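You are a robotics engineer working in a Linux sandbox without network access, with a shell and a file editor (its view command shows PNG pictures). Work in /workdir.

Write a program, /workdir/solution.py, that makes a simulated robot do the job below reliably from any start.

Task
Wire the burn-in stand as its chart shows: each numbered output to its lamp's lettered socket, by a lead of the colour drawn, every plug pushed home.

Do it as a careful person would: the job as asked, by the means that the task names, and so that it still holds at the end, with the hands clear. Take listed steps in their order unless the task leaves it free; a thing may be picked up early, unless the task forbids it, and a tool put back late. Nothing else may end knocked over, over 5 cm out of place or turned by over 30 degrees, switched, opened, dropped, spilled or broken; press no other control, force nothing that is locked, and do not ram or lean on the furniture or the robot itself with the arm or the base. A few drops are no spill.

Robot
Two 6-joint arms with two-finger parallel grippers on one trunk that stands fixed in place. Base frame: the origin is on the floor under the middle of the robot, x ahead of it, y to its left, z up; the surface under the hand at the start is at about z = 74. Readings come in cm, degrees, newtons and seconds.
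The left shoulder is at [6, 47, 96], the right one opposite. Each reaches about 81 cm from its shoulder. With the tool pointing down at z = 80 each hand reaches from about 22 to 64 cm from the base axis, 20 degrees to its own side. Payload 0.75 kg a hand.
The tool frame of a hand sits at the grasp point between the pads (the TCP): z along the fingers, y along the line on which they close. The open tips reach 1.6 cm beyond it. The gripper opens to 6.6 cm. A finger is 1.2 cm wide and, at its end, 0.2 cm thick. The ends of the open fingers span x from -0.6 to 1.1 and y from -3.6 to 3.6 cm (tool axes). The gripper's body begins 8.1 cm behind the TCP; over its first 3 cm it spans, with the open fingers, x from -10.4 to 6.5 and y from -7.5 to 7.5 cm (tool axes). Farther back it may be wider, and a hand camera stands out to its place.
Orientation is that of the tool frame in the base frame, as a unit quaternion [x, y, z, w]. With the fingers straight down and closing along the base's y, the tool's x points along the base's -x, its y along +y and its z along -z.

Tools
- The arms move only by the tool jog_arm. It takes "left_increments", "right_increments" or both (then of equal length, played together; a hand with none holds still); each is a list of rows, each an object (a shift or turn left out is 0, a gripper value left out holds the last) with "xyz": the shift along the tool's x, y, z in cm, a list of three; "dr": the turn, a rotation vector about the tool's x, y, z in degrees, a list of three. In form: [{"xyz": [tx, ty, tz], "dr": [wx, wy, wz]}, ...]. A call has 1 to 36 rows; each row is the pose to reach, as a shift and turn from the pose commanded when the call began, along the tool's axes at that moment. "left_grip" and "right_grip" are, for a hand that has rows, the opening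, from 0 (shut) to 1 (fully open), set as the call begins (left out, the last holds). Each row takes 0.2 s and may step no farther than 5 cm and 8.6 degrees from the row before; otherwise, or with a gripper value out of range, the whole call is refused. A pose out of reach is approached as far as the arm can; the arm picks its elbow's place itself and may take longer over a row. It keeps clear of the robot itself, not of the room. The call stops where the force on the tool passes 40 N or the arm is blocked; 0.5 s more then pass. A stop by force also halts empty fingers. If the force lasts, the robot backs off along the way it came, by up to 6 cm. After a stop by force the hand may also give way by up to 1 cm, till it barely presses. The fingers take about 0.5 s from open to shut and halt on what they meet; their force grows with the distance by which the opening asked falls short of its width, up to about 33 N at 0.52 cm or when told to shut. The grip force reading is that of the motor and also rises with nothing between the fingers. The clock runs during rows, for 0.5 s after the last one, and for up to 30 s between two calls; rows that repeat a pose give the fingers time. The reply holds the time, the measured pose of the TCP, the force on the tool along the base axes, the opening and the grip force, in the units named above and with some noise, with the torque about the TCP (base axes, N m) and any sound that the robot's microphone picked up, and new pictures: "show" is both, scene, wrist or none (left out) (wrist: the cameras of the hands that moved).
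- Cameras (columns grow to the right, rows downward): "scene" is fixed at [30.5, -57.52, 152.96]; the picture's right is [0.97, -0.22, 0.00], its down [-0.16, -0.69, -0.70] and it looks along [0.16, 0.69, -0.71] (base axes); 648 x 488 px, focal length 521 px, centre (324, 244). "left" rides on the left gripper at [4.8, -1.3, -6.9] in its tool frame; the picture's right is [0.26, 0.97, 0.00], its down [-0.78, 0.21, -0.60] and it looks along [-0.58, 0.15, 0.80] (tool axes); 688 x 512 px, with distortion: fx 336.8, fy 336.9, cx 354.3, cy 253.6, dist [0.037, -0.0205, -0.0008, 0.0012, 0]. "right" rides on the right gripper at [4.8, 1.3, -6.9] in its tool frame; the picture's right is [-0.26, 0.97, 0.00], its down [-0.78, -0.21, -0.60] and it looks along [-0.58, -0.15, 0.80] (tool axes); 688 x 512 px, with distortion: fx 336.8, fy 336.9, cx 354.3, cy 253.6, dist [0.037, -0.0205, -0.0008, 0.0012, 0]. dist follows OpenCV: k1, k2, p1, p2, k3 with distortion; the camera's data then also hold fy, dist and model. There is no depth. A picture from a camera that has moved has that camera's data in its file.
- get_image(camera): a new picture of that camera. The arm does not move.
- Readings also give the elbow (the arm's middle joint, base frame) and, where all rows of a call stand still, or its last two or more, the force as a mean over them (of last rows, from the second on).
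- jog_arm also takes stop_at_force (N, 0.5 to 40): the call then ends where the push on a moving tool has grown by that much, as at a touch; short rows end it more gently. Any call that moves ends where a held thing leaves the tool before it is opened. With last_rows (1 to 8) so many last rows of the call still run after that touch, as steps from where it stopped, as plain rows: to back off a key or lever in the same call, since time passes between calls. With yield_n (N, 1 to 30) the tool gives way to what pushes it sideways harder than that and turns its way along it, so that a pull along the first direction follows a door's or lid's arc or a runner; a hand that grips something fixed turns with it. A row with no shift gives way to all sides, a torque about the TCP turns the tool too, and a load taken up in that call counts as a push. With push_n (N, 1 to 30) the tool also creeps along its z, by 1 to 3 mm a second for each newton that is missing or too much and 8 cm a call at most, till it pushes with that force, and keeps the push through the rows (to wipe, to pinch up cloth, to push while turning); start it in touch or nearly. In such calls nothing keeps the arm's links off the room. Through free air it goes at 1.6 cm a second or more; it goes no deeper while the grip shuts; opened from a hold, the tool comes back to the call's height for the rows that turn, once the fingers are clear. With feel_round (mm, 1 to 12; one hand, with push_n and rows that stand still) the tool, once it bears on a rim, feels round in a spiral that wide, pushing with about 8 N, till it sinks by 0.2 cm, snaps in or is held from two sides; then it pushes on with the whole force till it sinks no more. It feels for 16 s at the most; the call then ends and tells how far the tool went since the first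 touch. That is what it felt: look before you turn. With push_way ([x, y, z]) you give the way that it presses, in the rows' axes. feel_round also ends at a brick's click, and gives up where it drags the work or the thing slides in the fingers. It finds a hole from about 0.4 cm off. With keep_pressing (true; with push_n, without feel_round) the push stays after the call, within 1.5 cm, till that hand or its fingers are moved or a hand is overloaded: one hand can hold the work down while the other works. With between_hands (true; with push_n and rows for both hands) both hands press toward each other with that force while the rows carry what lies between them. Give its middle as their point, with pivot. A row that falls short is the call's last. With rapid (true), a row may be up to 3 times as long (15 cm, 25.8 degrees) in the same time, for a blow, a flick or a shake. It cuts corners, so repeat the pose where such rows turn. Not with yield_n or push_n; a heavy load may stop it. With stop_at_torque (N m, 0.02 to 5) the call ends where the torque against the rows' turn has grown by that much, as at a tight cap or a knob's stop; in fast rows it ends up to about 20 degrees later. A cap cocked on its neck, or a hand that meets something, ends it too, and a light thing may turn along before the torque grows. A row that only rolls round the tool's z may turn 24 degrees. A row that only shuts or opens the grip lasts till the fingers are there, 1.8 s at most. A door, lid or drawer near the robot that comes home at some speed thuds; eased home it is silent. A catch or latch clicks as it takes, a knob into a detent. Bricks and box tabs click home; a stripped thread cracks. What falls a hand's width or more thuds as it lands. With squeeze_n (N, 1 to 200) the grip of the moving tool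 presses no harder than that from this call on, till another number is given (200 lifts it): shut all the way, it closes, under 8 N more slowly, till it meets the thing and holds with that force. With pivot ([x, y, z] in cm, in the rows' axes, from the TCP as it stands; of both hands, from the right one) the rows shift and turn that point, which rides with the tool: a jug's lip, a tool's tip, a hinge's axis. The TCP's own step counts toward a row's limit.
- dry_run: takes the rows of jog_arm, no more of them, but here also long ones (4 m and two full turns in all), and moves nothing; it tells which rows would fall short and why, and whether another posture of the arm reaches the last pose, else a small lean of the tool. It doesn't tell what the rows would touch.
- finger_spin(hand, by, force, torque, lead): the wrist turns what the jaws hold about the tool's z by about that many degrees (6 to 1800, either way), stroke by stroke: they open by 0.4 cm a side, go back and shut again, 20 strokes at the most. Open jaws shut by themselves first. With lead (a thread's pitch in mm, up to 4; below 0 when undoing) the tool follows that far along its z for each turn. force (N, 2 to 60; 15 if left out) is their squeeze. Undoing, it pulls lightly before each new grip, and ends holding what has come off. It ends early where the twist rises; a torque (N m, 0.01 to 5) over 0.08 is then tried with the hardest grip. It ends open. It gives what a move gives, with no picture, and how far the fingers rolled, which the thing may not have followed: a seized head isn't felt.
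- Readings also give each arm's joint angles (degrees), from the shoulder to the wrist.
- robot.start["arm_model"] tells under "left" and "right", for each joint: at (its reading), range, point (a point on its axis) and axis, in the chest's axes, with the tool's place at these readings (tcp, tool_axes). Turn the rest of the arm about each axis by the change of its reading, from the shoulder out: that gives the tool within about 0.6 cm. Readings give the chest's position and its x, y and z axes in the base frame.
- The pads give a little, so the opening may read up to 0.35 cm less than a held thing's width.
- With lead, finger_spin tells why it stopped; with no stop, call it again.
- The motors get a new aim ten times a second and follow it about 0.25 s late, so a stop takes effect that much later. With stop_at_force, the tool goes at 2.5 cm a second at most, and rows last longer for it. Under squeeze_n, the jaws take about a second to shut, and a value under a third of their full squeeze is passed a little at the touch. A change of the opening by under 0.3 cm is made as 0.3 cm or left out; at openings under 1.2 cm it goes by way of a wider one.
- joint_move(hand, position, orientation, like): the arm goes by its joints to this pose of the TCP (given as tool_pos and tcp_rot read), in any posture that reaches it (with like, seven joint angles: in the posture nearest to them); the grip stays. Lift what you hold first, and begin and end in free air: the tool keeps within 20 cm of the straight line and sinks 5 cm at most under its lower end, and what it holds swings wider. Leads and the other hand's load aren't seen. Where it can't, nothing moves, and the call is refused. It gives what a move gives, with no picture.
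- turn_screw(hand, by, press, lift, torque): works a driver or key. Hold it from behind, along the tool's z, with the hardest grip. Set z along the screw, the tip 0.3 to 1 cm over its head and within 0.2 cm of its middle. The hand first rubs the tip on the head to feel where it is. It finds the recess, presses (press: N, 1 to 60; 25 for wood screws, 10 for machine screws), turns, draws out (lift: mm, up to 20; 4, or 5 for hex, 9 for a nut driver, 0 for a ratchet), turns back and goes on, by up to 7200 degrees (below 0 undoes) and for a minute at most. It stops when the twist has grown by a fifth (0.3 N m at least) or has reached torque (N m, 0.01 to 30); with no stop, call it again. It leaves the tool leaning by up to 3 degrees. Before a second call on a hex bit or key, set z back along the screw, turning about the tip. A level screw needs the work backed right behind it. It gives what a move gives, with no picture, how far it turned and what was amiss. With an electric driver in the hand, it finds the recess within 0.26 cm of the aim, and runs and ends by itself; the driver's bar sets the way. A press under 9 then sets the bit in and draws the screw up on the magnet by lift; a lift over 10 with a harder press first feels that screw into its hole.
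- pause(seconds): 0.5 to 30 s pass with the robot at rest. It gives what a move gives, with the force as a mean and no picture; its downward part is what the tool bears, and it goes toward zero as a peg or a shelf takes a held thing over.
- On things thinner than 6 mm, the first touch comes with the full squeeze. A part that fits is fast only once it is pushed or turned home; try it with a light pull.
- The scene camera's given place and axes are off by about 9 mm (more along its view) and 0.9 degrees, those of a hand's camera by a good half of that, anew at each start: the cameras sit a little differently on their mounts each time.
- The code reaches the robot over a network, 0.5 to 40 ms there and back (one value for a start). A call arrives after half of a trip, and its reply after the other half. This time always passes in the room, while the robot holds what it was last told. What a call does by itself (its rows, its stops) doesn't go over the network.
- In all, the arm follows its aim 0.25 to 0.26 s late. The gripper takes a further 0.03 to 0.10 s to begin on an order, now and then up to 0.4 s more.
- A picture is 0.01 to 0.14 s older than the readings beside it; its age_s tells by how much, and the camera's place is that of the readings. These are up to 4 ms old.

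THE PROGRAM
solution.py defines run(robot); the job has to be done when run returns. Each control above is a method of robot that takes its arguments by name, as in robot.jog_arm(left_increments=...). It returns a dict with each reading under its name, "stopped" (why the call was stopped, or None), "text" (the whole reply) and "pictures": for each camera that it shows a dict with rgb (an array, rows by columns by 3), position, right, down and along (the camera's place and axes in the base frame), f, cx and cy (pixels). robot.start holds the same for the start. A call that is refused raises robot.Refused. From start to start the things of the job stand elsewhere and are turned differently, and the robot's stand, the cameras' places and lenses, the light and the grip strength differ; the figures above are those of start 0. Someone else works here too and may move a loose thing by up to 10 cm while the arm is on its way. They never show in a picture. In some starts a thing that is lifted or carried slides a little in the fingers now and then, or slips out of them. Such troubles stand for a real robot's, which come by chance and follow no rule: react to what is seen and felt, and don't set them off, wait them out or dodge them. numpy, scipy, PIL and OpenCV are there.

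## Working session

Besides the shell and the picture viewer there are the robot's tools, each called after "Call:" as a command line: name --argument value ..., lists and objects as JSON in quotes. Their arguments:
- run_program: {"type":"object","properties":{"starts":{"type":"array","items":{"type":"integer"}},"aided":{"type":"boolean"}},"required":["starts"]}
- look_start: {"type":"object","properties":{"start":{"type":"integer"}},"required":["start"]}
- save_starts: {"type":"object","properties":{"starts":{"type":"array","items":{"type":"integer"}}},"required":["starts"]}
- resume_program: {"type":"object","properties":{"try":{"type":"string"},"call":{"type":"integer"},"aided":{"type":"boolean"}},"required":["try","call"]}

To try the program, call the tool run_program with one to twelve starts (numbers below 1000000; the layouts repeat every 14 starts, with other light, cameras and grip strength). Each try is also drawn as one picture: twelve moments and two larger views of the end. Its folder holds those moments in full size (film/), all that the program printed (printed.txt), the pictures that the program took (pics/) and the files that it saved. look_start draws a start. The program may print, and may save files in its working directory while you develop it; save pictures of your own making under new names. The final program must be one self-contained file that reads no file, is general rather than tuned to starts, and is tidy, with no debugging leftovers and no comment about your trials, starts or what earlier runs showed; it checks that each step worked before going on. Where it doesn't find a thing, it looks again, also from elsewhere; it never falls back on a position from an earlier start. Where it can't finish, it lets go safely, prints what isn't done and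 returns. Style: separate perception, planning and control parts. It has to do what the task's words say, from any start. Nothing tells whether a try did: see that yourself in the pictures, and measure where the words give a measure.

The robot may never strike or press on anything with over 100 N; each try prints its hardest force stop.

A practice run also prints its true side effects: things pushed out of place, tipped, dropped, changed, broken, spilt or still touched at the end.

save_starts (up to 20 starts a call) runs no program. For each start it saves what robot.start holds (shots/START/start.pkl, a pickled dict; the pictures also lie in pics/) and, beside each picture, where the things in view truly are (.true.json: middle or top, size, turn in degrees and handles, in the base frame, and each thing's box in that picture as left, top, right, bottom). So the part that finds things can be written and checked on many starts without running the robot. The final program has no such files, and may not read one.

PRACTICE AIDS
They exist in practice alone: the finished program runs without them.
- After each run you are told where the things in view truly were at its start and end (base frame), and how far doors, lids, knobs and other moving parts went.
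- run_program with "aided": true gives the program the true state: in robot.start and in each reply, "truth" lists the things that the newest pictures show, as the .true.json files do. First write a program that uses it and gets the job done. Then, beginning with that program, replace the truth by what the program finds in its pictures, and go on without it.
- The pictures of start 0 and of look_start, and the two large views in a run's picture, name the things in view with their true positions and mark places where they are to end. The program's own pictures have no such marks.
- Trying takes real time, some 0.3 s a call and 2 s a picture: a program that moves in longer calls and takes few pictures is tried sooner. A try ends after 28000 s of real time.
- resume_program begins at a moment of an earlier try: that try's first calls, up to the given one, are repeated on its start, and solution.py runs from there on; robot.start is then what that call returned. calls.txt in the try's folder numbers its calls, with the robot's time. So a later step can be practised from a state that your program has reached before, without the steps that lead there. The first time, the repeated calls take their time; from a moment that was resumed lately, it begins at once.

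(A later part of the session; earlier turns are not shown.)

```bash
cd /workdir && cat src/f_job.py
```

```text
# ---------------------------------------------------------------- the job

# Poses of the left hand for pictures of the sockets (x, y, z, heading, lean); the right hand's are mirrored.
CALIBRATION_POSES = ((34, 14, 96, 0, 30), (38, 26, 92, 15, 25), (42, 34, 84, 0, 25), (40, 22, 82, -25, 25), (40, 18, 86, 10, 40),
                     (40, 8, 88, -20, 35), (46, 14, 88, 0, 35), (38, 10, 94, 10, 10), (34, 14, 100, 0, 55))
CALIBRATION_SHIFTS = ((0, 0, 0), (-3, 6, 3), (-2, -5, 5))
# For each round of pictures of the table: how far to either side, and the hand's two poses in turn (way before the stand, heading, lean).
SURVEY_ROUNDS = ((43, ((18, 12, -32), (14, 0, 0))), (47, ((15, -30, -5), (18, 25, -25))))
PUSHES = (2, 7, 13, 19, 25, 31, 37)
# A plug that has backed out of its socket by this much is pushed home again.
BACKED_OUT = 0.14
MOST_MOVES = 60


class Job:
    def __init__(self, robot):
        self.robot = robot  # dev
        self.calibration = Calibration()
        self.arms = {side: Arm(robot, side, self.calibration) for side in SIDES}
        self.parked = set()
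        self.chart = None
        self.history = History()
        self.plugs = []
        # For each socket that has taken a plug: its line of the chart, and how far the plug seemed to stand out at first.
        self.snapped, self.seated_gaps = {}, {}
        self.proven_lines = set()

    @property
    def stand(self):
        return self.calibration.stand

    def park(self, side):
        if side not in self.parked:
            arm = self.arms[side]
            arm.swing(arm.posture(pose(hand_rotation(0, 0), [28, 38 * SIDES[side], 104])), opening=FULL_OPENING)
            self.parked.add(side)

    def use(self, side):
        """The arm of that side, with the other one out of its way."""
        for other in SIDES.keys() - {side}:
            self.park(other)
        self.parked.discard(side)
        return self.arms[side]

    def look_from(self, side, tool):
        """A list with the picture from that pose, or an empty one if the hand doesn't get there."""
        posture = self.arms[side].posture(tool)
        if posture is not None:
            with suppress(Setback):
                arm = self.use(side)
                arm.swing(posture, opening=FULL_OPENING, show="wrist")
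                return [arm.view()]
        note("NO LOOK", side, tool[:3, 3], posture)  # dev
        return []

    def calibrate(self):
        """Finds the stand, the arms' offsets and the chart, with more pictures from other places if need be."""
        views = []
        for shift in CALIBRATION_SHIFTS:
            for (side, sign), (x, y, z, heading, lean) in itertools.product(SIDES.items(), CALIBRATION_POSES):
                views += self.look_from(side, pose(hand_rotation(sign * heading, lean), np.add([x, y, z], shift) * [1, sign, 1]))
            if self.calibration.fit(views):
                self.chart = read_chart(views, self.stand)
                note("calibrated", self.calibration.place, round(self.calibration.fit_rms, 2), [self.calibration.seen[c] for c in range(8)], "".join("%d%d%d " % l for l in self.chart or ()))  # dev
                keep("cal", (self.calibration.place, self.calibration.errors))  # dev
            if self.chart is not None:
                break

    def survey(self, reach, poses):
        """Pictures from above, all along the stand."""
        places = list(enumerate(self.stand[1, 3] + np.linspace(-reach, reach, 14)))
        views = []
        for side in sorted(SIDES, key=lambda side: side in self.parked):
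            own = [(n, y) for n, y in places if (y > 0) == (side == "left")]
            for n, y in sorted(own, key=lambda place: abs(place[1])):
                before, heading, lean = poses[n % 2]
                position = [self.stand[0, 3] - before, y, self.calibration.table + 21]
                views += self.look_from(side, pose(hand_rotation(SIDES[side] * heading, lean), position))
        return views

    def seated_plugs(self, gaps):
        """The plugs that have snapped in and that the pictures still show in their sockets."""
        seated = [Plug(line[2], seated_pose(self.stand, socket), socket=socket, line=line)
                  for socket, line in self.snapped.items() if gaps[socket] < 0.6]
        self.proven_lines &= {plug.line for plug in seated if partner_of(plug, seated)}
        for plug in seated:
            first_gap = self.seated_gaps.setdefault(plug.socket, gaps[plug.socket])
            plug.proud = gaps[plug.socket] > first_gap + BACKED_OUT and self.history.pushes[plug.socket] < 3
            plug.proven = plug.line in self.proven_lines
        return seated

    def read_table(self, views, gaps):
        """Finds all plugs and cords; True if they add up to the chart's leads, beyond doubt and with none miswired."""
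        table, (x, y), seated = self.calibration.table, self.stand[:2, 3], self.seated_plugs(gaps)
        counts = [2 * sum(line[2] == colour for line in self.chart) for colour in range(len(COLOURS))]
        found = find_plugs(views, [x - 35, y - 56, table], [x + 6, y + 56], seated)
        self.plugs = seated + [plug for plug in found if plug.quality > FAINT]
        pair_plugs(views, self.plugs, table, counts)
        self.plugs += hidden_plugs(views, self.plugs, [plug for plug in found if plug.quality <= FAINT], table, counts)
        mark_covered(views, self.plugs)
        keep("survey", (len(self.robot.log), len(views), [(p.colour, p.frame, p.quality, p.socket, p.cord, p.doubt) for p in self.plugs]))  # dev
        note("survey", len(self.robot.log), len(views), "seated", len(seated), "of", len(self.snapped), "loose", "".join(f" {COLOURS[p.colour][0]}{p.centre[1]:.0f}{'T' * p.trapped}{'c' * p.covered}{'V' * int(p.quality == 0)}{'?%.0f' % p.doubt if p.doubt > SURE else ''}" for p in sorted(self.plugs[len(seated):], key=lambda p: -p.centre[1])), [(p.socket, round(min(p.doubt, 999)), "P" * p.proven) for p in seated if p.doubt > SURE], [("proud", p.socket, round(gaps[p.socket] - self.seated_gaps[p.socket], 2)) for p in seated if p.proud], "t", self.robot.log[-1][2]["time"])  # dev
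        return (len(seated) == len(self.snapped) and len(self.plugs) == sum(counts)
                and all(plug.proven or (plug.doubt < 2 * SURE and not is_miswired(plug, seated)) for plug in self.plugs))

    def check_wiring(self):
        """Notes the lines whose cords surely run as the chart shows. The newest plug in a wrong socket counts as loose."""
        self.proven_lines |= {plug.line for plug in self.plugs if plug.doubt < SURE and plug.mate is partner_of(plug, self.plugs)}
        for plug in reversed(self.plugs):
            if is_miswired(plug, self.plugs):
                note("MISWIRED", plug.socket, plug.mate.socket)  # dev
                del self.snapped[plug.socket]
                plug.socket, plug.line, plug.proud = None, None, False
                break

    def see(self):
        """Looks at the table, and again from elsewhere if that leaves doubt."""
        views = self.survey(*SURVEY_ROUNDS[0])
        gaps = {socket: standing_out(views, line[2], seated_pose(self.stand, socket)) for socket, line in self.snapped.items()}
        if not self.read_table(views, gaps):
            self.read_table(views + self.survey(*SURVEY_ROUNDS[1]), gaps)
        self.check_wiring()

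    def descend(self, arm, grasp, leeway):
        """Lowers the open fingers in small steps, so that they don't bear down on anything."""
        for above in (0.9, 0.5, 0.2, 0):
            arm.move(lifted(grasp, above), pace=0.45, free=above > 0.4)
            height, touching = arm.tool[2, 3] - grasp[2, 3], arm.force[2] > 4
            note(" down", above, difference(grasp, arm.tool), arm.force)  # dev
            if height > (leeway if touching else leeway + above + 0.35):
                raise Setback("something is in the way of the fingers")
            if touching:
                break

    def grip(self, transfer, frame):
        """Grips the plug with this frame; returns its pose in the tool frame."""
        arm = transfer.arm
        self.descend(arm, transfer.approach(frame)[-1], 0.12)
        held = inverse(arm.tool) @ frame
        held[1, 3] = 0
        arm.stay(4, opening=0)
        note(" shut", arm.opening)  # dev
        if abs(arm.opening - GRIPPED_WIDTH) > 0.1 and abs(arm.opening - EDGEWISE_WIDTH) > 0.04:
            raise Setback("the fingers did not close on the plug alone")
        return held

    def pick(self, transfer, colour):
        """Looks closely at a plug on the way down to it, and grips it."""
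        arm, frame, views = transfer.arm, transfer.frame, []
        for stage in (1, 2):
            arm.move(transfer.approach(frame)[stage], pace=2.0 / stage, show="wrist")
            views.append(arm.view())
            seen, match = look_closely(views, colour, frame, self.calibration.table)
            note(" approach", stage, difference(seen, transfer.frame), round(match, 2), 0, "z", round(seen[2, 3] - self.calibration.table, 2))  # dev
            if match < 0.6:
                raise Setback("the plug is no longer where it was")
            frame = levelled(seen) @ inverse(levelled(frame)) @ frame
        return self.grip(transfer, frame)

    def see_held(self, arm, colour, held):
        """The pose of the gripped plug in the tool frame, as the newest picture shows it."""
        if arm.opening < GRIPPED_WIDTH - 0.2:
            raise Setback("the plug has left the fingers")
        edgewise = arm.opening > EDGEWISE_WIDTH - 0.2
        seen, match, _ = fit_body([arm.view()], colour, arm.tool @ held, [0.3, 0.1, 0.3, 1, 10, 1], edgewise)
        hold = inverse(seen) @ arm.tool
        note(" held", difference(inverse(held) @ inverse(hold), np.eye(4)), round(match, 2), 0, arm.opening, "tips", apply(hold, FINGER_CORNERS)[:, ::2].ravel(), "gap", round(finger_gap(hold), 2))  # dev
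        if match < 0.65 or not is_secure(hold):
            raise Setback("the plug has slid in the fingers")
        return inverse(hold)

    def carry(self, transfer, held, **options):
        """Takes what is gripped along its way, but not against a snagged cord."""
        arm = transfer.arm
        places = transfer.carry(arm.tool @ held)
        if socket_at(self.stand, arm.tool @ held):
            arm.move(places.pop(0) @ inverse(held), pace=0.5, free=False)
        arm.move(*[place @ inverse(held) for place in places], pace=1.5, stop_at_force=12, free=False, **options)

    def line_up(self, transfer, colour, held):
        """Brings the pin before the socket, moving forward only so that the joints' play stays taken up."""
        arm, socket = transfer.arm, transfer.socket
        stand = shifted(self.stand, socket_shift(arm.view(), self.stand, socket)) @ pose(position=self.history.aim(socket))
        aim = socket_shift(arm.view(), self.stand, socket) if socket_shift(arm.view(), self.stand, socket).any() else None  # dev

        def before(gap):
            return seated_pose(stand, socket, gap, transfer.roll) @ inverse(held)

        def miss():
            return np.linalg.norm(pin_miss(stand, socket, arm.tool @ held)[1:])

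        for leeway, nudges in ((0.16, 0), (0.2, 0), (0.25, 4)):
            arm.move(before(2.3), pace=0.6, show="wrist")
            held = self.see_held(arm, colour, held)
            if finger_gap(inverse(held)) < 0.15 - 0.1 * min(self.history.refusals[socket], 3) or hand_clearance(stand, before(0)) < 0.6:
                raise Setback("the plug can't be pushed home as it is held")
            for gap in (1.8, 1.35):
                arm.move(before(gap), pace=0.3)
            note(" near", pin_miss(stand, socket, arm.tool @ held), arm.lead, aim)  # dev
            for _ in range(nudges):
                if miss() > leeway:
                    arm.nudge(before(1.35))
                    note(" nudged", pin_miss(stand, socket, arm.tool @ held), arm.lead, arm.force)  # dev
            if miss() < leeway:
                return stand, held
            if miss() > 1.3:
                break
            arm.move(before(STAND_OFF), pace=0.8)
        raise Setback("something holds the plug off its socket")

    def push_home(self, transfer, stand, held):
        """Slides the pin in and pushes ever harder; True once the plug has snapped in."""
        arm, socket, lead = transfer.arm, transfer.socket, transfer.arm.lead
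        gap, snapped = -pin_miss(stand, socket, arm.tool @ held)[0], False
        with suppress(Setback):
            for force in PUSHES:
                goal = seated_pose(stand, socket, max(0.0, gap - (0.6 if force < 5 else 0.25)), transfer.roll)
                arm.press(goal @ inverse(held), force * stand[:3, 0], lead)
                miss = pin_miss(stand, socket, arm.tool @ held)
                note(" push", force, miss, arm.force, arm.heard, "call", len(self.robot.log) - 1)  # dev
                gap, snapped = -miss[0], "snap" in arm.heard
                if snapped:
                    arm.press(seated_pose(stand, socket, -0.15, transfer.roll) @ inverse(held), force * stand[:3, 0], lead, rows=2)
                    note(" push on", pin_miss(stand, socket, arm.tool @ held), arm.force, arm.heard)  # dev
                if snapped or (gap > 0.8 and force > 10) or (gap > 0.5 and np.linalg.norm(miss[1:]) > 0.4 + 0.02 * force):
                    break
        snapped = snapped or "snap" in arm.heard
        with suppress(Setback):
            arm.relax()
        return snapped

    def insert(self, transfer, colour, held):
        """Lines the gripped plug up and pushes it home; backs off and tries again if it doesn't snap in."""
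        arm, socket = transfer.arm, transfer.socket
        for _ in range(4):
            stand, held = self.line_up(transfer, colour, self.see_held(arm, colour, held))
            if self.push_home(transfer, stand, held):
                return
            self.history.misses[socket] += int(pin_miss(stand, socket, arm.tool @ held)[0] < -0.75)
            note(" misses", self.history.misses[socket], pin_miss(stand, socket, arm.tool @ held))  # dev
            arm.move(seated_pose(stand, socket, STAND_OFF, transfer.roll) @ inverse(held), pace=0.6, free=False, show="wrist")
        raise Setback("the plug would not go in")

    def lay_down(self, transfer, plug, held, near):
        """Puts a gripped plug on a clear place of the table near a point."""
        arm = transfer.arm
        frame = arm.tool @ held
        balls = obstacles([other for other in self.plugs if other not in (plug, plug.mate)])
        for _, place in resting_places(balls, self.stand, plug, near, [])[:40]:
            way = Transfer(self.stand, frame, arm, transfer.grip, inverse(held), [place], 0)
            if route_cost(arm, self.stand, [lying @ inverse(held) for lying in way.carry(frame)])[0] < np.inf:
                self.carry(way, held)
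                break

    def take_plug(self, transfer, plug):
        """Takes a plug to its socket or resting place; if that fails on the way, lays it down."""
        self.history.failed_grips.append((plug.centre, transfer.grip))
        held, refuge = self.pick(transfer, plug.colour), plug.centre
        try:
            self.carry(transfer, held, show="none" if transfer.socket is None else "wrist")
            self.history.failed_grips.pop()
            if transfer.socket is not None:
                refuge = transfer.way[-1][:3, 3]
                self.insert(transfer, plug.colour, held)
        except Setback:
            note(" failed:", __import__("sys").exception())  # dev
            self.history.refusals[transfer.socket] += 1
            if transfer.arm.opening > GRIPPED_WIDTH - 0.2:
                self.lay_down(transfer, plug, held, refuge)
            raise

    def push_again(self, push, plug):
        """Grips a plug that is in its socket already and pushes it home."""
        self.history.pushes[push.socket] += 1
        self.history.failed_grips.append((plug.centre, push.grip))
        push.arm.move(*push.approach(push.frame)[1:3], pace=1.5)
        self.grip(push, push.frame)
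        self.push_home(push, self.stand, inverse(push.arm.tool) @ push.frame)
        self.history.failed_grips.pop()

    def take_cord(self, tow):
        """Drags a lead over the table by its cord."""
        arm = tow.arm
        self.history.tried_spots.append(tow.frame[:3, 3])
        _, near, over, grasp = tow.approach(tow.frame)
        arm.move(near, over, pace=1.5)
        self.descend(arm, grasp, 0.4)
        arm.stay(4, opening=0)
        note(" cord", arm.opening, arm.reply[arm.side + "_grip_force"])  # dev
        if not 0.1 < arm.opening < 2 * CORD_RADIUS + 0.1:
            raise Setback("the fingers did not close on the cord alone")
        self.carry(tow, inverse(grasp) @ tow.frame)

    def withdraw(self, arm, opening):
        """Lets go and rises: first along the fingers, then up and away from the stand, or else straight up."""
        with suppress(Setback):
            arm.stay(2, opening=opening)
        tool = arm.tool
        clear = shifted(lifted(tool, 2), -tool[:3, 2])
        height = max(3, self.calibration.table + 16 - tool[2, 3])
        for back in (min(-1, self.stand[0, 3] - 8 - tool[0, 3]), 0):
            with suppress(Setback):
                return arm.move(clear, shifted(tool, [back, 0, height]))

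    def plan(self):
        """The best move, with its line of the chart and its plug; None if there is none."""
        best = None
        options = [(cost + self.history.delays[line], line, plug, socket) for cost, line, plug, socket in choices(self.stand, self.chart, self.plugs)]
        for cost, line, plug, socket in sorted(options, key=lambda option: option[0]):
            if best is not None and best[0] < cost + 0.3:
                break
            move = plan_move(self.arms.values(), self.stand, self.plugs, line, plug, socket, self.history)
            note(" option", line, plug.centre, round(plug.heading), socket, "cost", round(cost, 1), move and (type(move).__name__, move.socket, round(move.cost, 1)))  # dev
            if move is not None and (best is None or cost + move.cost < best[0]):
                best = cost + move.cost, move, line, plug
        return best and best[1:]

    def make(self, move, line, plug):
        """Makes a move and leaves the hand empty and raised, whatever happens."""
        note("MOVE", line, COLOURS[plug.colour][0], plug.centre, round(plug.heading), "->", move.socket or (type(move).__name__, move.frame[:3, 3], move.way[-1][:3, 3], round(heading_of(move.way[-1][:3, 0]))), move.arm.side, "hold", rotvec(move.hold @ pose(hand_rotation(0, 0))).round(), "roll", move.roll, "grip", GRIPS.index(move.grip) if move.grip in GRIPS else "cord", "cost", round(move.cost, 1), "down", (move.way[0][:2, 3] - move.way[-1][:2, 3]).round(), "call", len(self.robot.log))  # dev
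        arm = self.use(move.arm.side)
        arm.in_step = False
        self.history.detours[line] += move.socket is None
        arm.swing(move.posture, opening=move.grip.opening)
        try:
            if isinstance(move, Tow):
                self.take_cord(move)
            elif isinstance(move, Push):
                self.push_again(move, plug)
            else:
                self.take_plug(move, plug)
        finally:
            self.withdraw(arm, move.grip.opening)
        if move.socket is None:
            self.history.tried_spots.append(move.way[-1][:3, 3])
            self.history.delays[line] += 1
        else:
            for record in (self.snapped, self.seated_gaps):
                record.pop(move.socket, None)
            self.snapped[move.socket] = line
            self.history.tried_spots.clear()

    def open_lines(self):
        """The lines of the chart that the newest pictures do not show wired, with both plugs home."""
        home = {plug.socket for plug in self.plugs if not plug.proud}
        return [line for line in self.chart if not home.issuperset(line_sockets(line))]

    def wire(self):
        """Looks, plans and moves in turn, till all lines are wired or nothing more can be done."""
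        self.see()
        idle = 0
        for _ in range(MOST_MOVES):
            if not self.open_lines() or idle > 2:
                break
            planned = self.plan()
            idle = idle + 1 if planned is None else 0
            if planned is not None:
                try:
                    self.make(*planned)
                except Setback:
                    note("SETBACK", __import__("sys").exception(), len(self.robot.log))  # dev
                    self.history.delays[planned[1]] += 3
            self.see()
            self.robot.save()  # dev

    def work(self):
        self.calibrate()
        if self.chart is None:
            print("Not done: the stand and its chart could not be made out, so nothing is wired.")
        else:
            self.wire()
            for output, lamp, colour in self.open_lines():
                print(f"Not done: the {COLOURS[colour]} lead from output {output + 1} to socket {'ABCDEFGH'[lamp]}.")
        for side in SIDES:
            with suppress(Setback):
                self.park(side)


def run(robot):
    robot = Rec(robot)  # dev
    try:  # dev
        Job(robot).work()
    finally:  # dev
        robot.save()  # dev
```

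```bash
cd /workdir && cat src/c_leads.py; cat src/dev.py; cat build.py
```

```text
# ---------------------------------------------------------------- perception: plugs and cords

# A cord that is traced at a lower cost than this is beyond doubt.
SURE = 12.0
STRIDE = 0.75
# What looks less like a plug than this is only taken for one where a lead is missing.
FAINT = 0.55


def ramp(value, low, high):
    return np.clip((value - low) / (high - low), 0, 1).astype(np.float32)


def colour_maps(rgb):
    """Four maps from 0 to 1: red, yellow, black, and clear (not hidden by a gripper)."""
    red, green, blue = np.moveaxis(cv2.GaussianBlur(rgb.astype(np.float32), (0, 0), 0.6), 2, 0)
    total = red + green + blue + 10
    redness, yellowness = (red - green) / total, (green - blue) / total
    warm = ramp(redness + yellowness, 0.16, 0.34)
    glared = ramp(redness + yellowness, 0.09, 0.15) * (warm < 1) * cv2.morphologyEx(warm, cv2.MORPH_CLOSE, np.ones((51, 51), np.uint8))
    warm = np.maximum(warm, cv2.morphologyEx(glared, cv2.MORPH_OPEN, np.ones((5, 5), np.uint8)))
    yellow = ramp(yellowness - 0.45 * redness, 0.03, 0.09)
    black = ramp(cv2.GaussianBlur(redness, (0, 0), 1.0), -0.10, -0.05) * (1 - warm) * ramp(total, 260, 190)
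    hidden = cv2.morphologyEx((black > 0.5).astype(np.uint8), cv2.MORPH_OPEN, np.ones((9, 9), np.uint8))
    clear = np.maximum(1 - cv2.dilate(hidden, np.ones((3, 3), np.uint8)), warm > 0.9)
    return np.dstack([warm * (1 - yellow), warm * yellow, black, clear]).astype(np.float32)


def evidence(views, points):
    """How well the pictures bear out red, yellow and black at points in space, and how many pictures see each."""
    flat = np.reshape(points, (-1, 3))
    grid = np.resize(flat, (-(-len(flat) // 1000), 1000, 3))
    hits, seen = np.zeros((2, len(flat), 3))
    for view in views:
        values = view.sample(view.maps, grid).reshape(-1, 4)[:len(flat)]
        hits += values[:, :3]
        seen[:, :2] += values[:, 3:] * (1 - 0.7 * values[:, 1::-1])
        seen[:, 2] += np.maximum(values[:, 2], values[:, 3])
    share = np.clip((hits + 0.05) / (seen + 0.15), 0, 1)
    return share.reshape(np.shape(points)), seen[:, :2].max(1).reshape(np.shape(points)[:-1])


class Plug:
    """A plug as it was seen; the cord runs from it to its mate.

    A seated plug has a socket and a line of the chart. It is proud if it has backed out a little,
    and proven if its cord has once been traced beyond doubt to the line's other socket.
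    """

    def __init__(self, colour, frame, quality=1.0, socket=None, line=None):
        self.colour, self.frame, self.quality, self.socket, self.line = colour, frame, quality, socket, line
        self.mate, self.cord, self.doubt = None, None, np.inf
        self.covered, self.trapped, self.proud, self.proven = 0, False, False, False

    @property
    def centre(self):
        return self.frame[:3, 3]

    @property
    def heading(self):
        return heading_of(self.frame[:3, 0])

    @property
    def tail(self):
        return apply(self.frame, [BOOT_END, 0, 0])


def cone(near, far):
    """Rim points of a cone along a plug's axis, between two pairs of x and radius."""
    angles = np.radians(np.arange(0, 360, 30))
    return np.array([(x, radius * np.cos(a), radius * np.sin(a)) for x, radius in (near, far) for a in angles])


BODY_CORE = np.array(list(itertools.product((-1, 1), repeat=3))) * (BODY_HALF - BODY_BEVEL)
BOOT = cone((-BODY_HALF[0], 0.45), (BOOT_END, 0.31))
CORD_START = cone((BOOT_END, 0.33), (BOOT_END - 1.5, 0.6))


def outline_distance(view, frame, shape, pixels):
    """Signed distance of pixels from the outline of a convex shape, in cm at the shape."""
    outline = view.project(apply(frame, shape))
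    if np.isnan(outline).any():
        return np.full(len(pixels), 9.0)
    outline = outline[cv2.convexHull(outline.astype(np.float32), returnPoints=False).ravel()]
    edges = np.roll(outline, -1, 0) - outline
    ways = unit(edges)
    normals = ways[:, ::-1] * [1, -1]
    beyond = pixels @ normals.T - (outline * normals).sum(1)
    along = pixels @ ways.T - (outline * ways).sum(1)
    past = along - np.clip(along, 0, (edges * ways).sum(1))
    distance = np.where(beyond.max(1) > 0, np.sqrt((beyond ** 2 + past ** 2).min(1)), beyond.max(1))
    return distance * apply(inverse(view.pose), frame[:3, 3])[2] / view.matrix[0, 0]


def body_distance(view, frame, pixels):
    """Signed distance of pixels from the part of a plug's body that its boot leaves in sight."""
    distance = outline_distance(view, frame, BODY_CORE, pixels) - BODY_BEVEL
    if apply(inverse(frame), view.pose[:3, 3])[0] < -BODY_HALF[0]:
        distance = np.maximum(distance, -outline_distance(view, frame, BOOT, pixels))
    return distance


def body_samples(view, colour, frame, band):
    """Pixels on and around a plug's body, with their colour values and weights."""
    centre, depth = view.project(frame[:3, 3]), apply(inverse(view.pose), frame[:3, 3])[2]
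    if np.isnan(centre).any() or depth < 4:
        return None
    scale = view.matrix[0, 0] / depth
    reach, stride = int((2.0 + band) * scale), max(1, int(0.07 * scale))
    pixels = np.mgrid[-reach:reach + 1:stride, -reach:reach + 1:stride].reshape(2, -1).T + centre.astype(int)
    pixels = pixels[((pixels >= 0) & (pixels < view.rgb.shape[1::-1])).all(1)]
    pixels = pixels[outline_distance(view, frame, BODY_CORE, pixels) < band]
    values = view.maps[pixels[:, 1], pixels[:, 0]]
    weights = values[:, 3] * (1 - 0.8 * values[:, 2])
    if weights.sum() < 30:
        return None
    weights[outline_distance(view, frame, BOOT, pixels) < 0.15] = 1
    weights *= (1 - values[:, 1 - colour]) * (outline_distance(view, frame, CORD_START, pixels) > 0)
    return view, pixels.astype(float), values[:, colour], weights * stride / scale


def fit_body(views, colour, frame, spread, edgewise=False):
    """Fits a plug's body to its outlines. spread: how far it may shift and turn, along and about the frame's axes.

    Returns the pose, how well the outlines match (0 to 1) and the area that was compared.
    """
    spread, step, roll = np.asarray(spread, float), np.zeros(6), pose(turn([45 * edgewise, 0, 0]))
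    match = area = 0.0

    def placed(values):
        return frame @ pose(turn(values[3:] * spread[3:]), values[:3] * spread[:3]) @ roll

    for band in (0.8, 0.3):
        samples = [s for s in (body_samples(view, colour, placed(step), band) for view in views) if s is not None]
        if not samples:
            return frame, 0.0, 0.0
        seen, weights = (np.concatenate([s[n] for s in samples]) for n in (2, 3))

        def drawn(values):
            distance = np.concatenate([body_distance(s[0], placed(values), s[1]) for s in samples])
            return 0.5 - 0.5 * np.tanh(distance / (0.2 * band))

        def residuals(values):
            return np.r_[(drawn(values) - seen) * weights / 0.04, values]

        step = least_squares(residuals, step, xtol=1e-3, ftol=1e-3, max_nfev=15).x
        model = drawn(step)
        area = model @ weights ** 2
        match = np.minimum(model, seen) @ weights ** 2 / max(np.maximum(model, seen) @ weights ** 2, 1e-6)
    return placed(step) @ inverse(roll), match, area


def look_closely(views, colour, frame, table):
    """Where a plug is that was last seen with this frame, lying flat or on an edge, and how well that matches."""
    fits = [fit_body(views, colour, frame, [0.5, 0.5, 0.2, 3, 4, 6], edgewise) for edgewise in (False, True)]
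    if len(views) > 1 and all(np.linalg.norm((fit[0] - frame)[:3, 3]) > 0.35 for fit in fits):
        fits = [fit_body(views[-1:], colour, frame, [0.5, 0.5, 0.02, 3, 4, 6])]
    seen, match, _ = max(fits, key=lambda fit: fit[1] - 0.002 * np.linalg.norm(difference(fit[0], frame)[3:]))
    sight = seen[:3, 3] - views[-1].pose[:3, 3]
    return shifted(seen, sight / sight[2] * max(0, table + BODY_HALF[2] - 0.1 - seen[2, 3])), match


def plug_likeness(views, colour, frames):
    """How much the pictures look like a plug at each pose: a body with a black boot and then a cord behind it."""
    body = [(x, y, 0) for x in (-1, -0.5, 0, 0.5, 1) for y in (-0.4, 0, 0.4)]
    flanks = [(x, y, 0) for x in (-0.8, 0, 0.8) for y in (-1.15, 1.15)]
    ends = [(x, y, 0) for x in (-1.9, 1.9) for y in (-0.45, 0, 0.45)]
    cord = [(x, y, z) for x in (-2.7, -3.2) for y in (-0.25, 0, 0.25) for z in (-0.2, 0.2)]
    axis = [(x, 0, 0) for x in (-1.9, -1.6, 1.6, 1.9)]
    points = np.einsum("nij,mj->nmi", frames[:, :3, :3], body + flanks + ends + cord + axis) + frames[:, None, :3, 3]
    share = evidence(views, points)[0]
    body, flanks, ends, cord = np.split(share[:, :-4, colour], np.cumsum([len(body), len(flanks), len(ends)]), axis=1)
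    boot, pin = share[:, -4:, 2].reshape(-1, 2, 2).mean(2).T
    return (body.mean(1) - 0.3 * flanks.mean(1) - 0.4 * ends.mean(1) - 0.3 * (1 - cord.reshape(-1, 2, 6).max(2).mean(1))
            - 0.25 * (1 - boot) - 0.3 * np.maximum(0, pin - boot))


def find_plugs(views, low, high, known):
    """The plugs in a box of space whose floor is the table, besides the known ones; the clearest first."""
    levels = low[2] + np.array([0.7, 1.4, 2.2, 3.0, 3.8, 4.7, 5.6, 6.5, 7.6, 8.8])
    grid = np.stack(np.meshgrid(np.arange(low[0], high[0], 0.33), np.arange(low[1], high[1], 0.33), levels, indexing="ij"), -1)
    share, seen = evidence(views, grid)
    handicap = 0.01 * (grid[..., 2] - low[2]) + 0.3 * (seen < 1.5) * (grid[..., 2] > low[2] + 2)
    tries = np.array([pose(plug_rotation(heading), [x, y, 0]) for heading in range(0, 360, 15)
                      for x in (-0.7, -0.35, 0, 0.35, 0.7) for y in (-0.7, -0.35, 0, 0.35, 0.7)])
    found = []
    for colour in range(len(COLOURS)):
        solid = ndimage.uniform_filter(share[..., colour], (3, 3, 1)) + 0.3 * ndimage.uniform_filter(share[..., colour], (7, 7, 1))
        solid -= handicap
        peaks = (solid > 0.88) & (solid == ndimage.maximum_filter(solid, (5, 5, 3)))
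        for spot in grid[peaks][np.argsort(-solid[peaks])][:60]:
            if any(np.linalg.norm(spot - plug.centre) < 1.2 and plug.quality > 0.7 for plug in found + known):
                continue
            frames = pose(position=spot) @ tries
            likeness = plug_likeness(views, colour, frames)
            if likeness.max() < 0.45:
                continue
            aloft = spot[2] > low[2] + 1.6
            frame, match, area = fit_body(views, colour, frames[likeness.argmax()], [0.6, 0.6, 0.4, 5, 30 if aloft else 8, 15])
            quality = min(match, plug_likeness(views, colour, frame[None])[0])
            if quality > 0.35 and area > 1.5:
                found.append(Plug(colour, frame, quality))
    plugs = list(known)
    for plug in sorted(found, key=lambda p: -p.quality):
        apart = all(np.linalg.norm(plug.centre - other.centre) > 1.2 for other in plugs)
        if apart and own_sightings(views, plug, plugs) >= (2 if plug.centre[2] > low[2] + 2 else 1):
            plugs.append(plug)
    return plugs[len(known):]


def own_sightings(views, plug, others):
    """In how many pictures a plug shows where none of the others does."""
    count = 0
    for view in views:
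        pixel = view.project(plug.centre[None])
        if view.sample(view.maps, plug.centre[None, None])[0, 0, plug.colour] > 0.5:
            count += all(outline_distance(view, other.frame, BODY_CORE, pixel)[0] > 0 for other in others)
    return count


def doubles_back(paths):
    """Which of the paths end by running back along their own track."""
    steps = unit(np.diff(paths, axis=1))
    near = np.linalg.norm((paths[:, 1:] - paths[:, -1:]) * [1, 1, 0.4], axis=2) < 0.55
    return (near & ((steps * steps[:, -1:]).sum(2) < -0.8)).any(1)


def trace_cord(views, plug, ends, table):
    """Follows a plug's cord by a beam search. Gives the cost and the way to each of the ends, and of the best stub of each length."""
    beam = 250
    turns = np.radians([(a, b) for a in (-58, -38, -24, -11, 0, 11, 24, 38, 58) for b in (-28, -12, 0, 12, 28)]
                       + [(a, b) for a in (-30, 0, 30) for b in (-52, 52)])
    bend_cost = (turns ** 2).sum(1) * 1.5
    paths = np.array([[apply(plug.frame, [BOOT_END, y, z])] for y in (-0.2, 0, 0.2) for z in (-0.3, 0, 0.3)])
    ways, costs = np.tile(-plug.frame[:3, 0], (len(paths), 1)), np.zeros(len(paths))
    best, stubs = [(np.inf, None)] * len(ends), []
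    for count in range(1, int((CORD_LENGTH + 3) / STRIDE)):
        across = unit(np.cross([0.01, 0, 1], ways))
        new_ways = unit(ways[:, None] + np.tan(turns[:, :1]) * across[:, None] + np.tan(turns[:, 1:]) * np.cross(ways, across)[:, None])
        spots = paths[:, None, -1] + STRIDE * new_ways
        height = spots[..., 2] - table
        new_costs = (costs[:, None] + bend_cost - np.log(0.1 + 0.9 * evidence(views, spots)[0][..., plug.colour])
                     + 0.01 * height + 5 * ((height < -0.1) | (height > 10.5))).ravel()
        spots, new_ways = spots.reshape(-1, 3), new_ways.reshape(-1, 3)
        order = np.argsort(new_costs)[:beam * 12]
        cells = np.round(np.column_stack([spots[order] / [0.35, 0.35, 0.5], new_ways[order] * 2.5])).astype(np.int64)
        kept = order[np.sort(np.unique(cells @ 1021 ** np.arange(6), return_index=True)[1])[:beam]]
        paths = np.concatenate([paths[kept // len(turns)], spots[kept, None]], 1)
        ways, costs = new_ways[kept], new_costs[kept] + 1.5 * doubles_back(paths)
        if count * STRIDE < CORD_LENGTH:
            stubs.append((costs.min(), paths[costs.argmin()]))
        for n, end in enumerate(ends):
            gap = end.tail - paths[:, -1]
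            along = gap @ end.frame[:3, 0]
            aside = np.linalg.norm(gap - along[:, None] * end.frame[:3, 0], axis=1)
            total = (costs + (aside / 0.45) ** 2 + 4 * (1 - ways @ end.frame[:3, 0]) + 99 * ((along < 0) | (along > 2 * STRIDE))
                     + ((count * STRIDE + along - CORD_LENGTH) / 0.8) ** 2)
            if total.min() < best[n][0]:
                best[n] = total.min(), np.vstack([paths[total.argmin()], end.tail])
    return best, stubs


def bridged(stubs, other_stubs):
    """The cost and the way of a cord that is traced from both ends, with a stretch out of sight between them."""
    best = np.inf, None
    for (cost, first), (other_cost, second) in itertools.product(stubs, other_stubs):
        rest = CORD_LENGTH - STRIDE * (len(first) + len(second) - 2)
        total = cost + other_cost + 2 * SURE + 1.5 * rest
        if total < best[0] and np.linalg.norm(first[-1] - second[-1]) < rest:
            best = total, np.vstack([first, np.linspace(first[-1], second[-1], int(rest / STRIDE) + 1)[1:-1], second[::-1]])
    return best


def pairings(items):
    """All ways to pair up some of the items."""
    if len(items) < 2:
        yield []
        return
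    yield from pairings(items[1:])
    for n in range(1, len(items)):
        for rest in pairings(items[1:n] + items[n + 1:]):
            yield [(items[0], items[n])] + rest


def may_pair(plug, other):
    return plug is not other and (plug.line == other.line or not (plug.proven or other.proven))


def pair_plugs(views, plugs, table, counts):
    """Gives each plug the mate and the cord that best explain the pictures. counts: the plugs there are of each colour."""
    for colour, count in enumerate(counts):
        group = [plug for plug in plugs if plug.colour == colour][:count + 2]
        links, stubs = {pair: (np.inf, None) for pair in itertools.permutations(group, 2)}, {}
        for plug in group:
            ends = [end for end in group if may_pair(plug, end)]
            if all(links[end, plug][0] > 10 for end in ends):
                traces, stubs[plug] = trace_cord(views, plug, ends, table)
                links.update(zip([(plug, end) for end in ends], traces))
        for a, b in itertools.combinations(stubs, 2):
            if may_pair(a, b):
                links[a, b] = min(links[a, b], bridged(stubs[a], stubs[b]), key=lambda link: link[0])
        worth = 70 if len(group) == count else 45
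        gains = {(a, b): worth - min(links[a, b][0], links[b, a][0]) for a, b in links}
        gains.update({(a, b): max(gains[a, b] + 15, 1) for a, b in links if partner_of(a, group) is b and gains[a, b] > -np.inf})
        for a, b in max(pairings(group), key=lambda pairs: sum(sorted(gains[pair] for pair in pairs)[-count // 2:])):
            if links[b, a][0] < links[a, b][0]:
                a, b = b, a
            join(views, a, b, *links[a, b])


def join(views, plug, mate, doubt, cord):
    cord = centred_cord(views, plug.colour, cord)
    plug.mate, plug.cord, plug.doubt = mate, cord, doubt
    mate.mate, mate.cord, mate.doubt = plug, cord[::-1], doubt


def hidden_plugs(views, plugs, faint, table, counts):
    """Where leads are missing, presumes a plug at the far end of a cord that has no mate, or of a faint plug's cord."""
    added = []
    for colour, count in enumerate(counts):
        group = [plug for plug in plugs if plug.colour == colour]
        single = [plug for plug in group if plug.mate is None and partner_of(plug, plugs) is None]
        missing = max(0, count - len(group) + len(single)) // 2
        for plug in (single + [plug for plug in faint if plug.colour == colour])[:missing]:
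            doubt, cord = trace_cord(views, plug, [], table)[1][-1]
            rotation = plug_rotation(heading_of(cord[-1] - cord[-3]))
            mate = Plug(colour, pose(rotation, cord[-1] - BOOT_END * rotation[:, 0]), quality=0.0)
            join(views, plug, mate, doubt + 2 * SURE, cord)
            added += [mate] if plug in single else [plug, mate]
    return added


def centred_cord(views, colour, cord):
    """A traced cord, with each point moved to the middle of what the pictures show there."""
    ways = unit(np.gradient(cord, axis=0))
    across = unit(np.cross([0.01, 0, 1], ways))
    steps = np.mgrid[-0.4:0.41:0.1, -0.7:0.71:0.1].reshape(2, -1).T
    offsets = steps[:, :1] * across[:, None] + steps[:, 1:] * np.cross(ways, across)[:, None]
    weights = evidence(views, cord[:, None] + offsets)[0][..., colour] ** 8 + 1e-9
    centres = cord + (weights[..., None] * offsets).sum(1) / weights.sum(1, keepdims=True)
    return ndimage.gaussian_filter1d(centres, 0.8, axis=0, mode="nearest")


def lead_line(plug):
    """Points along a whole lead, from this plug's pin to its mate's."""
    return np.vstack([apply(plug.frame, [[PIN_TIP, 0, 0], [0, 0, 0]]), plug.cord, apply(plug.mate.frame, [[0, 0, 0], [PIN_TIP, 0, 0]])])


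def times_covered(views, plug, other):
    """At how many places the other plug's lead lies over this plug's half of its own."""
    first, second = lead_line(plug)[:len(plug.cord) // 2 + 3], lead_line(other)
    a, b = np.diff(first, axis=0)[:, None], np.diff(second, axis=0)[None]
    gap = second[None, :-1] - first[:-1, None]

    def cross(u, v):
        return u[..., 0] * v[..., 1] - u[..., 1] * v[..., 0]

    shares = np.array([cross(gap, b), cross(gap, a)]) / (cross(a, b) + 1e-9)
    count = 0
    for i, j in np.argwhere(((shares >= 0) & (shares < 1)).all(0)):
        rise = second[max(j - 3, 0):j + 5, 2].mean() - first[max(i - 3, 0):i + 5, 2].mean()
        if plug.colour != other.colour and abs(rise) < 1.2:
            spot = first[i] + shares[0, i, j] * a[i, 0] + [0, 0, rise / 2]
            share = evidence(views, spot + np.outer([-0.2, 0, 0.2], [0, 0, 1]))[0].mean(0)
            rise = share[other.colour] - share[plug.colour]
        count += rise > 0.1
    return count


def mark_covered(views, plugs):
    """Notes for each loose plug how many loose leads lie over it, and whether it lies within the loop of a wired one that does."""
    leads = [plug for n, plug in enumerate(plugs) if plug.mate in plugs[n:]]
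    for plug in plugs:
        for lead in leads if plug.socket is None and plug.mate is not None else ():
            if lead not in (plug, plug.mate) and times_covered(views, plug, lead):
                if lead.socket is None or lead.mate.socket is None:
                    plug.covered += 1
                elif cv2.pointPolygonTest(lead_line(lead)[:, :2].astype(np.float32), plug.centre[:2].tolist(), False) > 0:
                    plug.trapped = True


def standing_out(views, colour, home):
    """How far a plug seems to stand out from this pose in its socket: 0 if it is hidden, inf if it isn't there."""
    frame, match, area = fit_body(views, colour, home, [0.5, 0.15, 0.15, 20, 3, 3])
    if area < 2:
        return 0.0
    return -(inverse(home) @ frame)[0, 3] if match > 0.5 else np.inf


def partner_of(plug, plugs):
    """The other seated plug of a seated plug's line of the chart, or None."""
    return next((other for other in plugs if other.line is not None and other.line == plug.line and other is not plug), None)


def is_miswired(plug, plugs):
    """Whether the cord of a seated plug surely leads elsewhere than the chart allows."""
    partner = partner_of(plug, plugs)
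    astray = plug.socket is not None and plug.doubt < SURE - 3 and plug.mate is not partner
    return astray and (partner is not None or plug.mate.socket is not None)


def read_chart(views, stand):
    """The chart's lines as (output, lamp, colour), or None if they can't all be made out."""
    heights = np.linspace(CHART_HEIGHTS[0], CHART_HEIGHTS[-1], 30)
    places = ((COLUMNS - 1) / 2 - np.arange(COLUMNS)) * CHART_PITCH
    lines = np.zeros((COLUMNS, COLUMNS, len(heights), 3))
    share = np.interp(heights, CHART_HEIGHTS, (0, 0, 1, 1))
    lines[..., 1], lines[..., 2] = places[:, None, None] * (1 - share) + places[None, :, None] * share, heights
    best = None
    for shift in itertools.product((-1, -0.5, 0, 0.5, 1), (-0.6, -0.3, 0, 0.3, 0.6), (-0.6, 0, 0.6)):
        chart = stand @ pose(turn([0, CHART_TILT, 0]), CHART_ORIGIN + shift)
        share, seen = evidence(views, apply(chart, lines))
        scores = (share[..., :2] * np.minimum(seen, 1)[..., None]).mean(2)
        outputs, lamps = linear_sum_assignment(-scores.max(2))
        drawn = scores[outputs, lamps]
        if best is None or drawn.max(1).sum() > best[0].max(1).sum():
            best = drawn, outputs, lamps
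    drawn, outputs, lamps = best
    if drawn.max(1).min() < 0.6:
        return None
    return [(int(output), int(lamp), int(colour)) for output, lamp, colour in zip(outputs, lamps, drawn.argmax(1))]


def socket_shift(view, stand, socket):
    """How far, along the stand's face, a picture shows a socket from where it is expected; zero if it is hidden."""
    dots = view.dots
    if len(dots) == 0:
        return np.zeros(3)
    mouth, rays = apply(stand, socket_point(*socket)), view.rays(dots[:, :2])
    depths = (mouth - view.pose[:3, 3]) @ stand[:3, 0] / (rays @ stand[:3, 0])
    shifts = view.pose[:3, 3] + depths[:, None] * rays - mouth
    bores = 2 * dots[:, 2] * depths / view.matrix[0, 0]
    misses = np.linalg.norm(shifts, axis=1) + 9 * (np.abs(bores / SOCKET_BORE - 1) > 0.3)
    return shifts[misses.argmin()] if misses.min() < 0.7 else np.zeros(3)


import pickle, time
np.set_printoptions(precision=2,suppress=True,linewidth=200)
KEPT=[]
def note(*a):
    with open('notes.txt','a') as f: print(*a,file=f)
def keep(name,value):
    import copy; KEPT.append((name,copy.deepcopy(value)))
class Rec:
    """records all calls"""
    def __init__(s, robot):
        s._r=robot; s.start=robot.start; s.Refused=robot.Refused; s.log=[('start',{},s.strip(robot.start))]
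    def strip(s,r):
        r=dict(r); r['pictures']={k:{a:b for a,b in p.items() if a!='rgb'} for k,p in r.get('pictures',{}).items()}; return r
    def __getattr__(s, name):
        f=getattr(s._r,name)
        def call(**kw):
            r=f(**kw); s.log.append((name,kw,s.strip(r)))
            if r.get('stopped'): note('   STOPPED',len(s.log)-1,r['stopped'][:150])
            if 'out of reach' in r.get('text',''): note('   REACH',len(s.log)-1,[l for l in r['text'].split('\n') if 'out of reach' in l])
            if r.get('heard') and r['heard']!='snap': note('   HEARD',len(s.log)-1,r['heard'])
            return r
        return call
    def save(s):
        note('  -- t',s.log[-1][2]['time'],len(s.log),'cpu',time.process_time())
        pickle.dump(s.log,open('log.pkl','wb')); pickle.dump(KEPT,open('kept.pkl','wb'))
import sys,glob,re
src=''.join(open(f).read() for f in sorted(glob.glob('/workdir/src/[a-z]_*.py')))
if 'final' in sys.argv:
    src=''.join(l for l in src.splitlines(True) if not l.rstrip().endswith('# dev'))
else: src+=open('/workdir/src/dev.py').read()
compile(src,'solution.py','exec')
open('/workdir/solution.py','w').write(src); print(len(src.splitlines()),'lines')
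```

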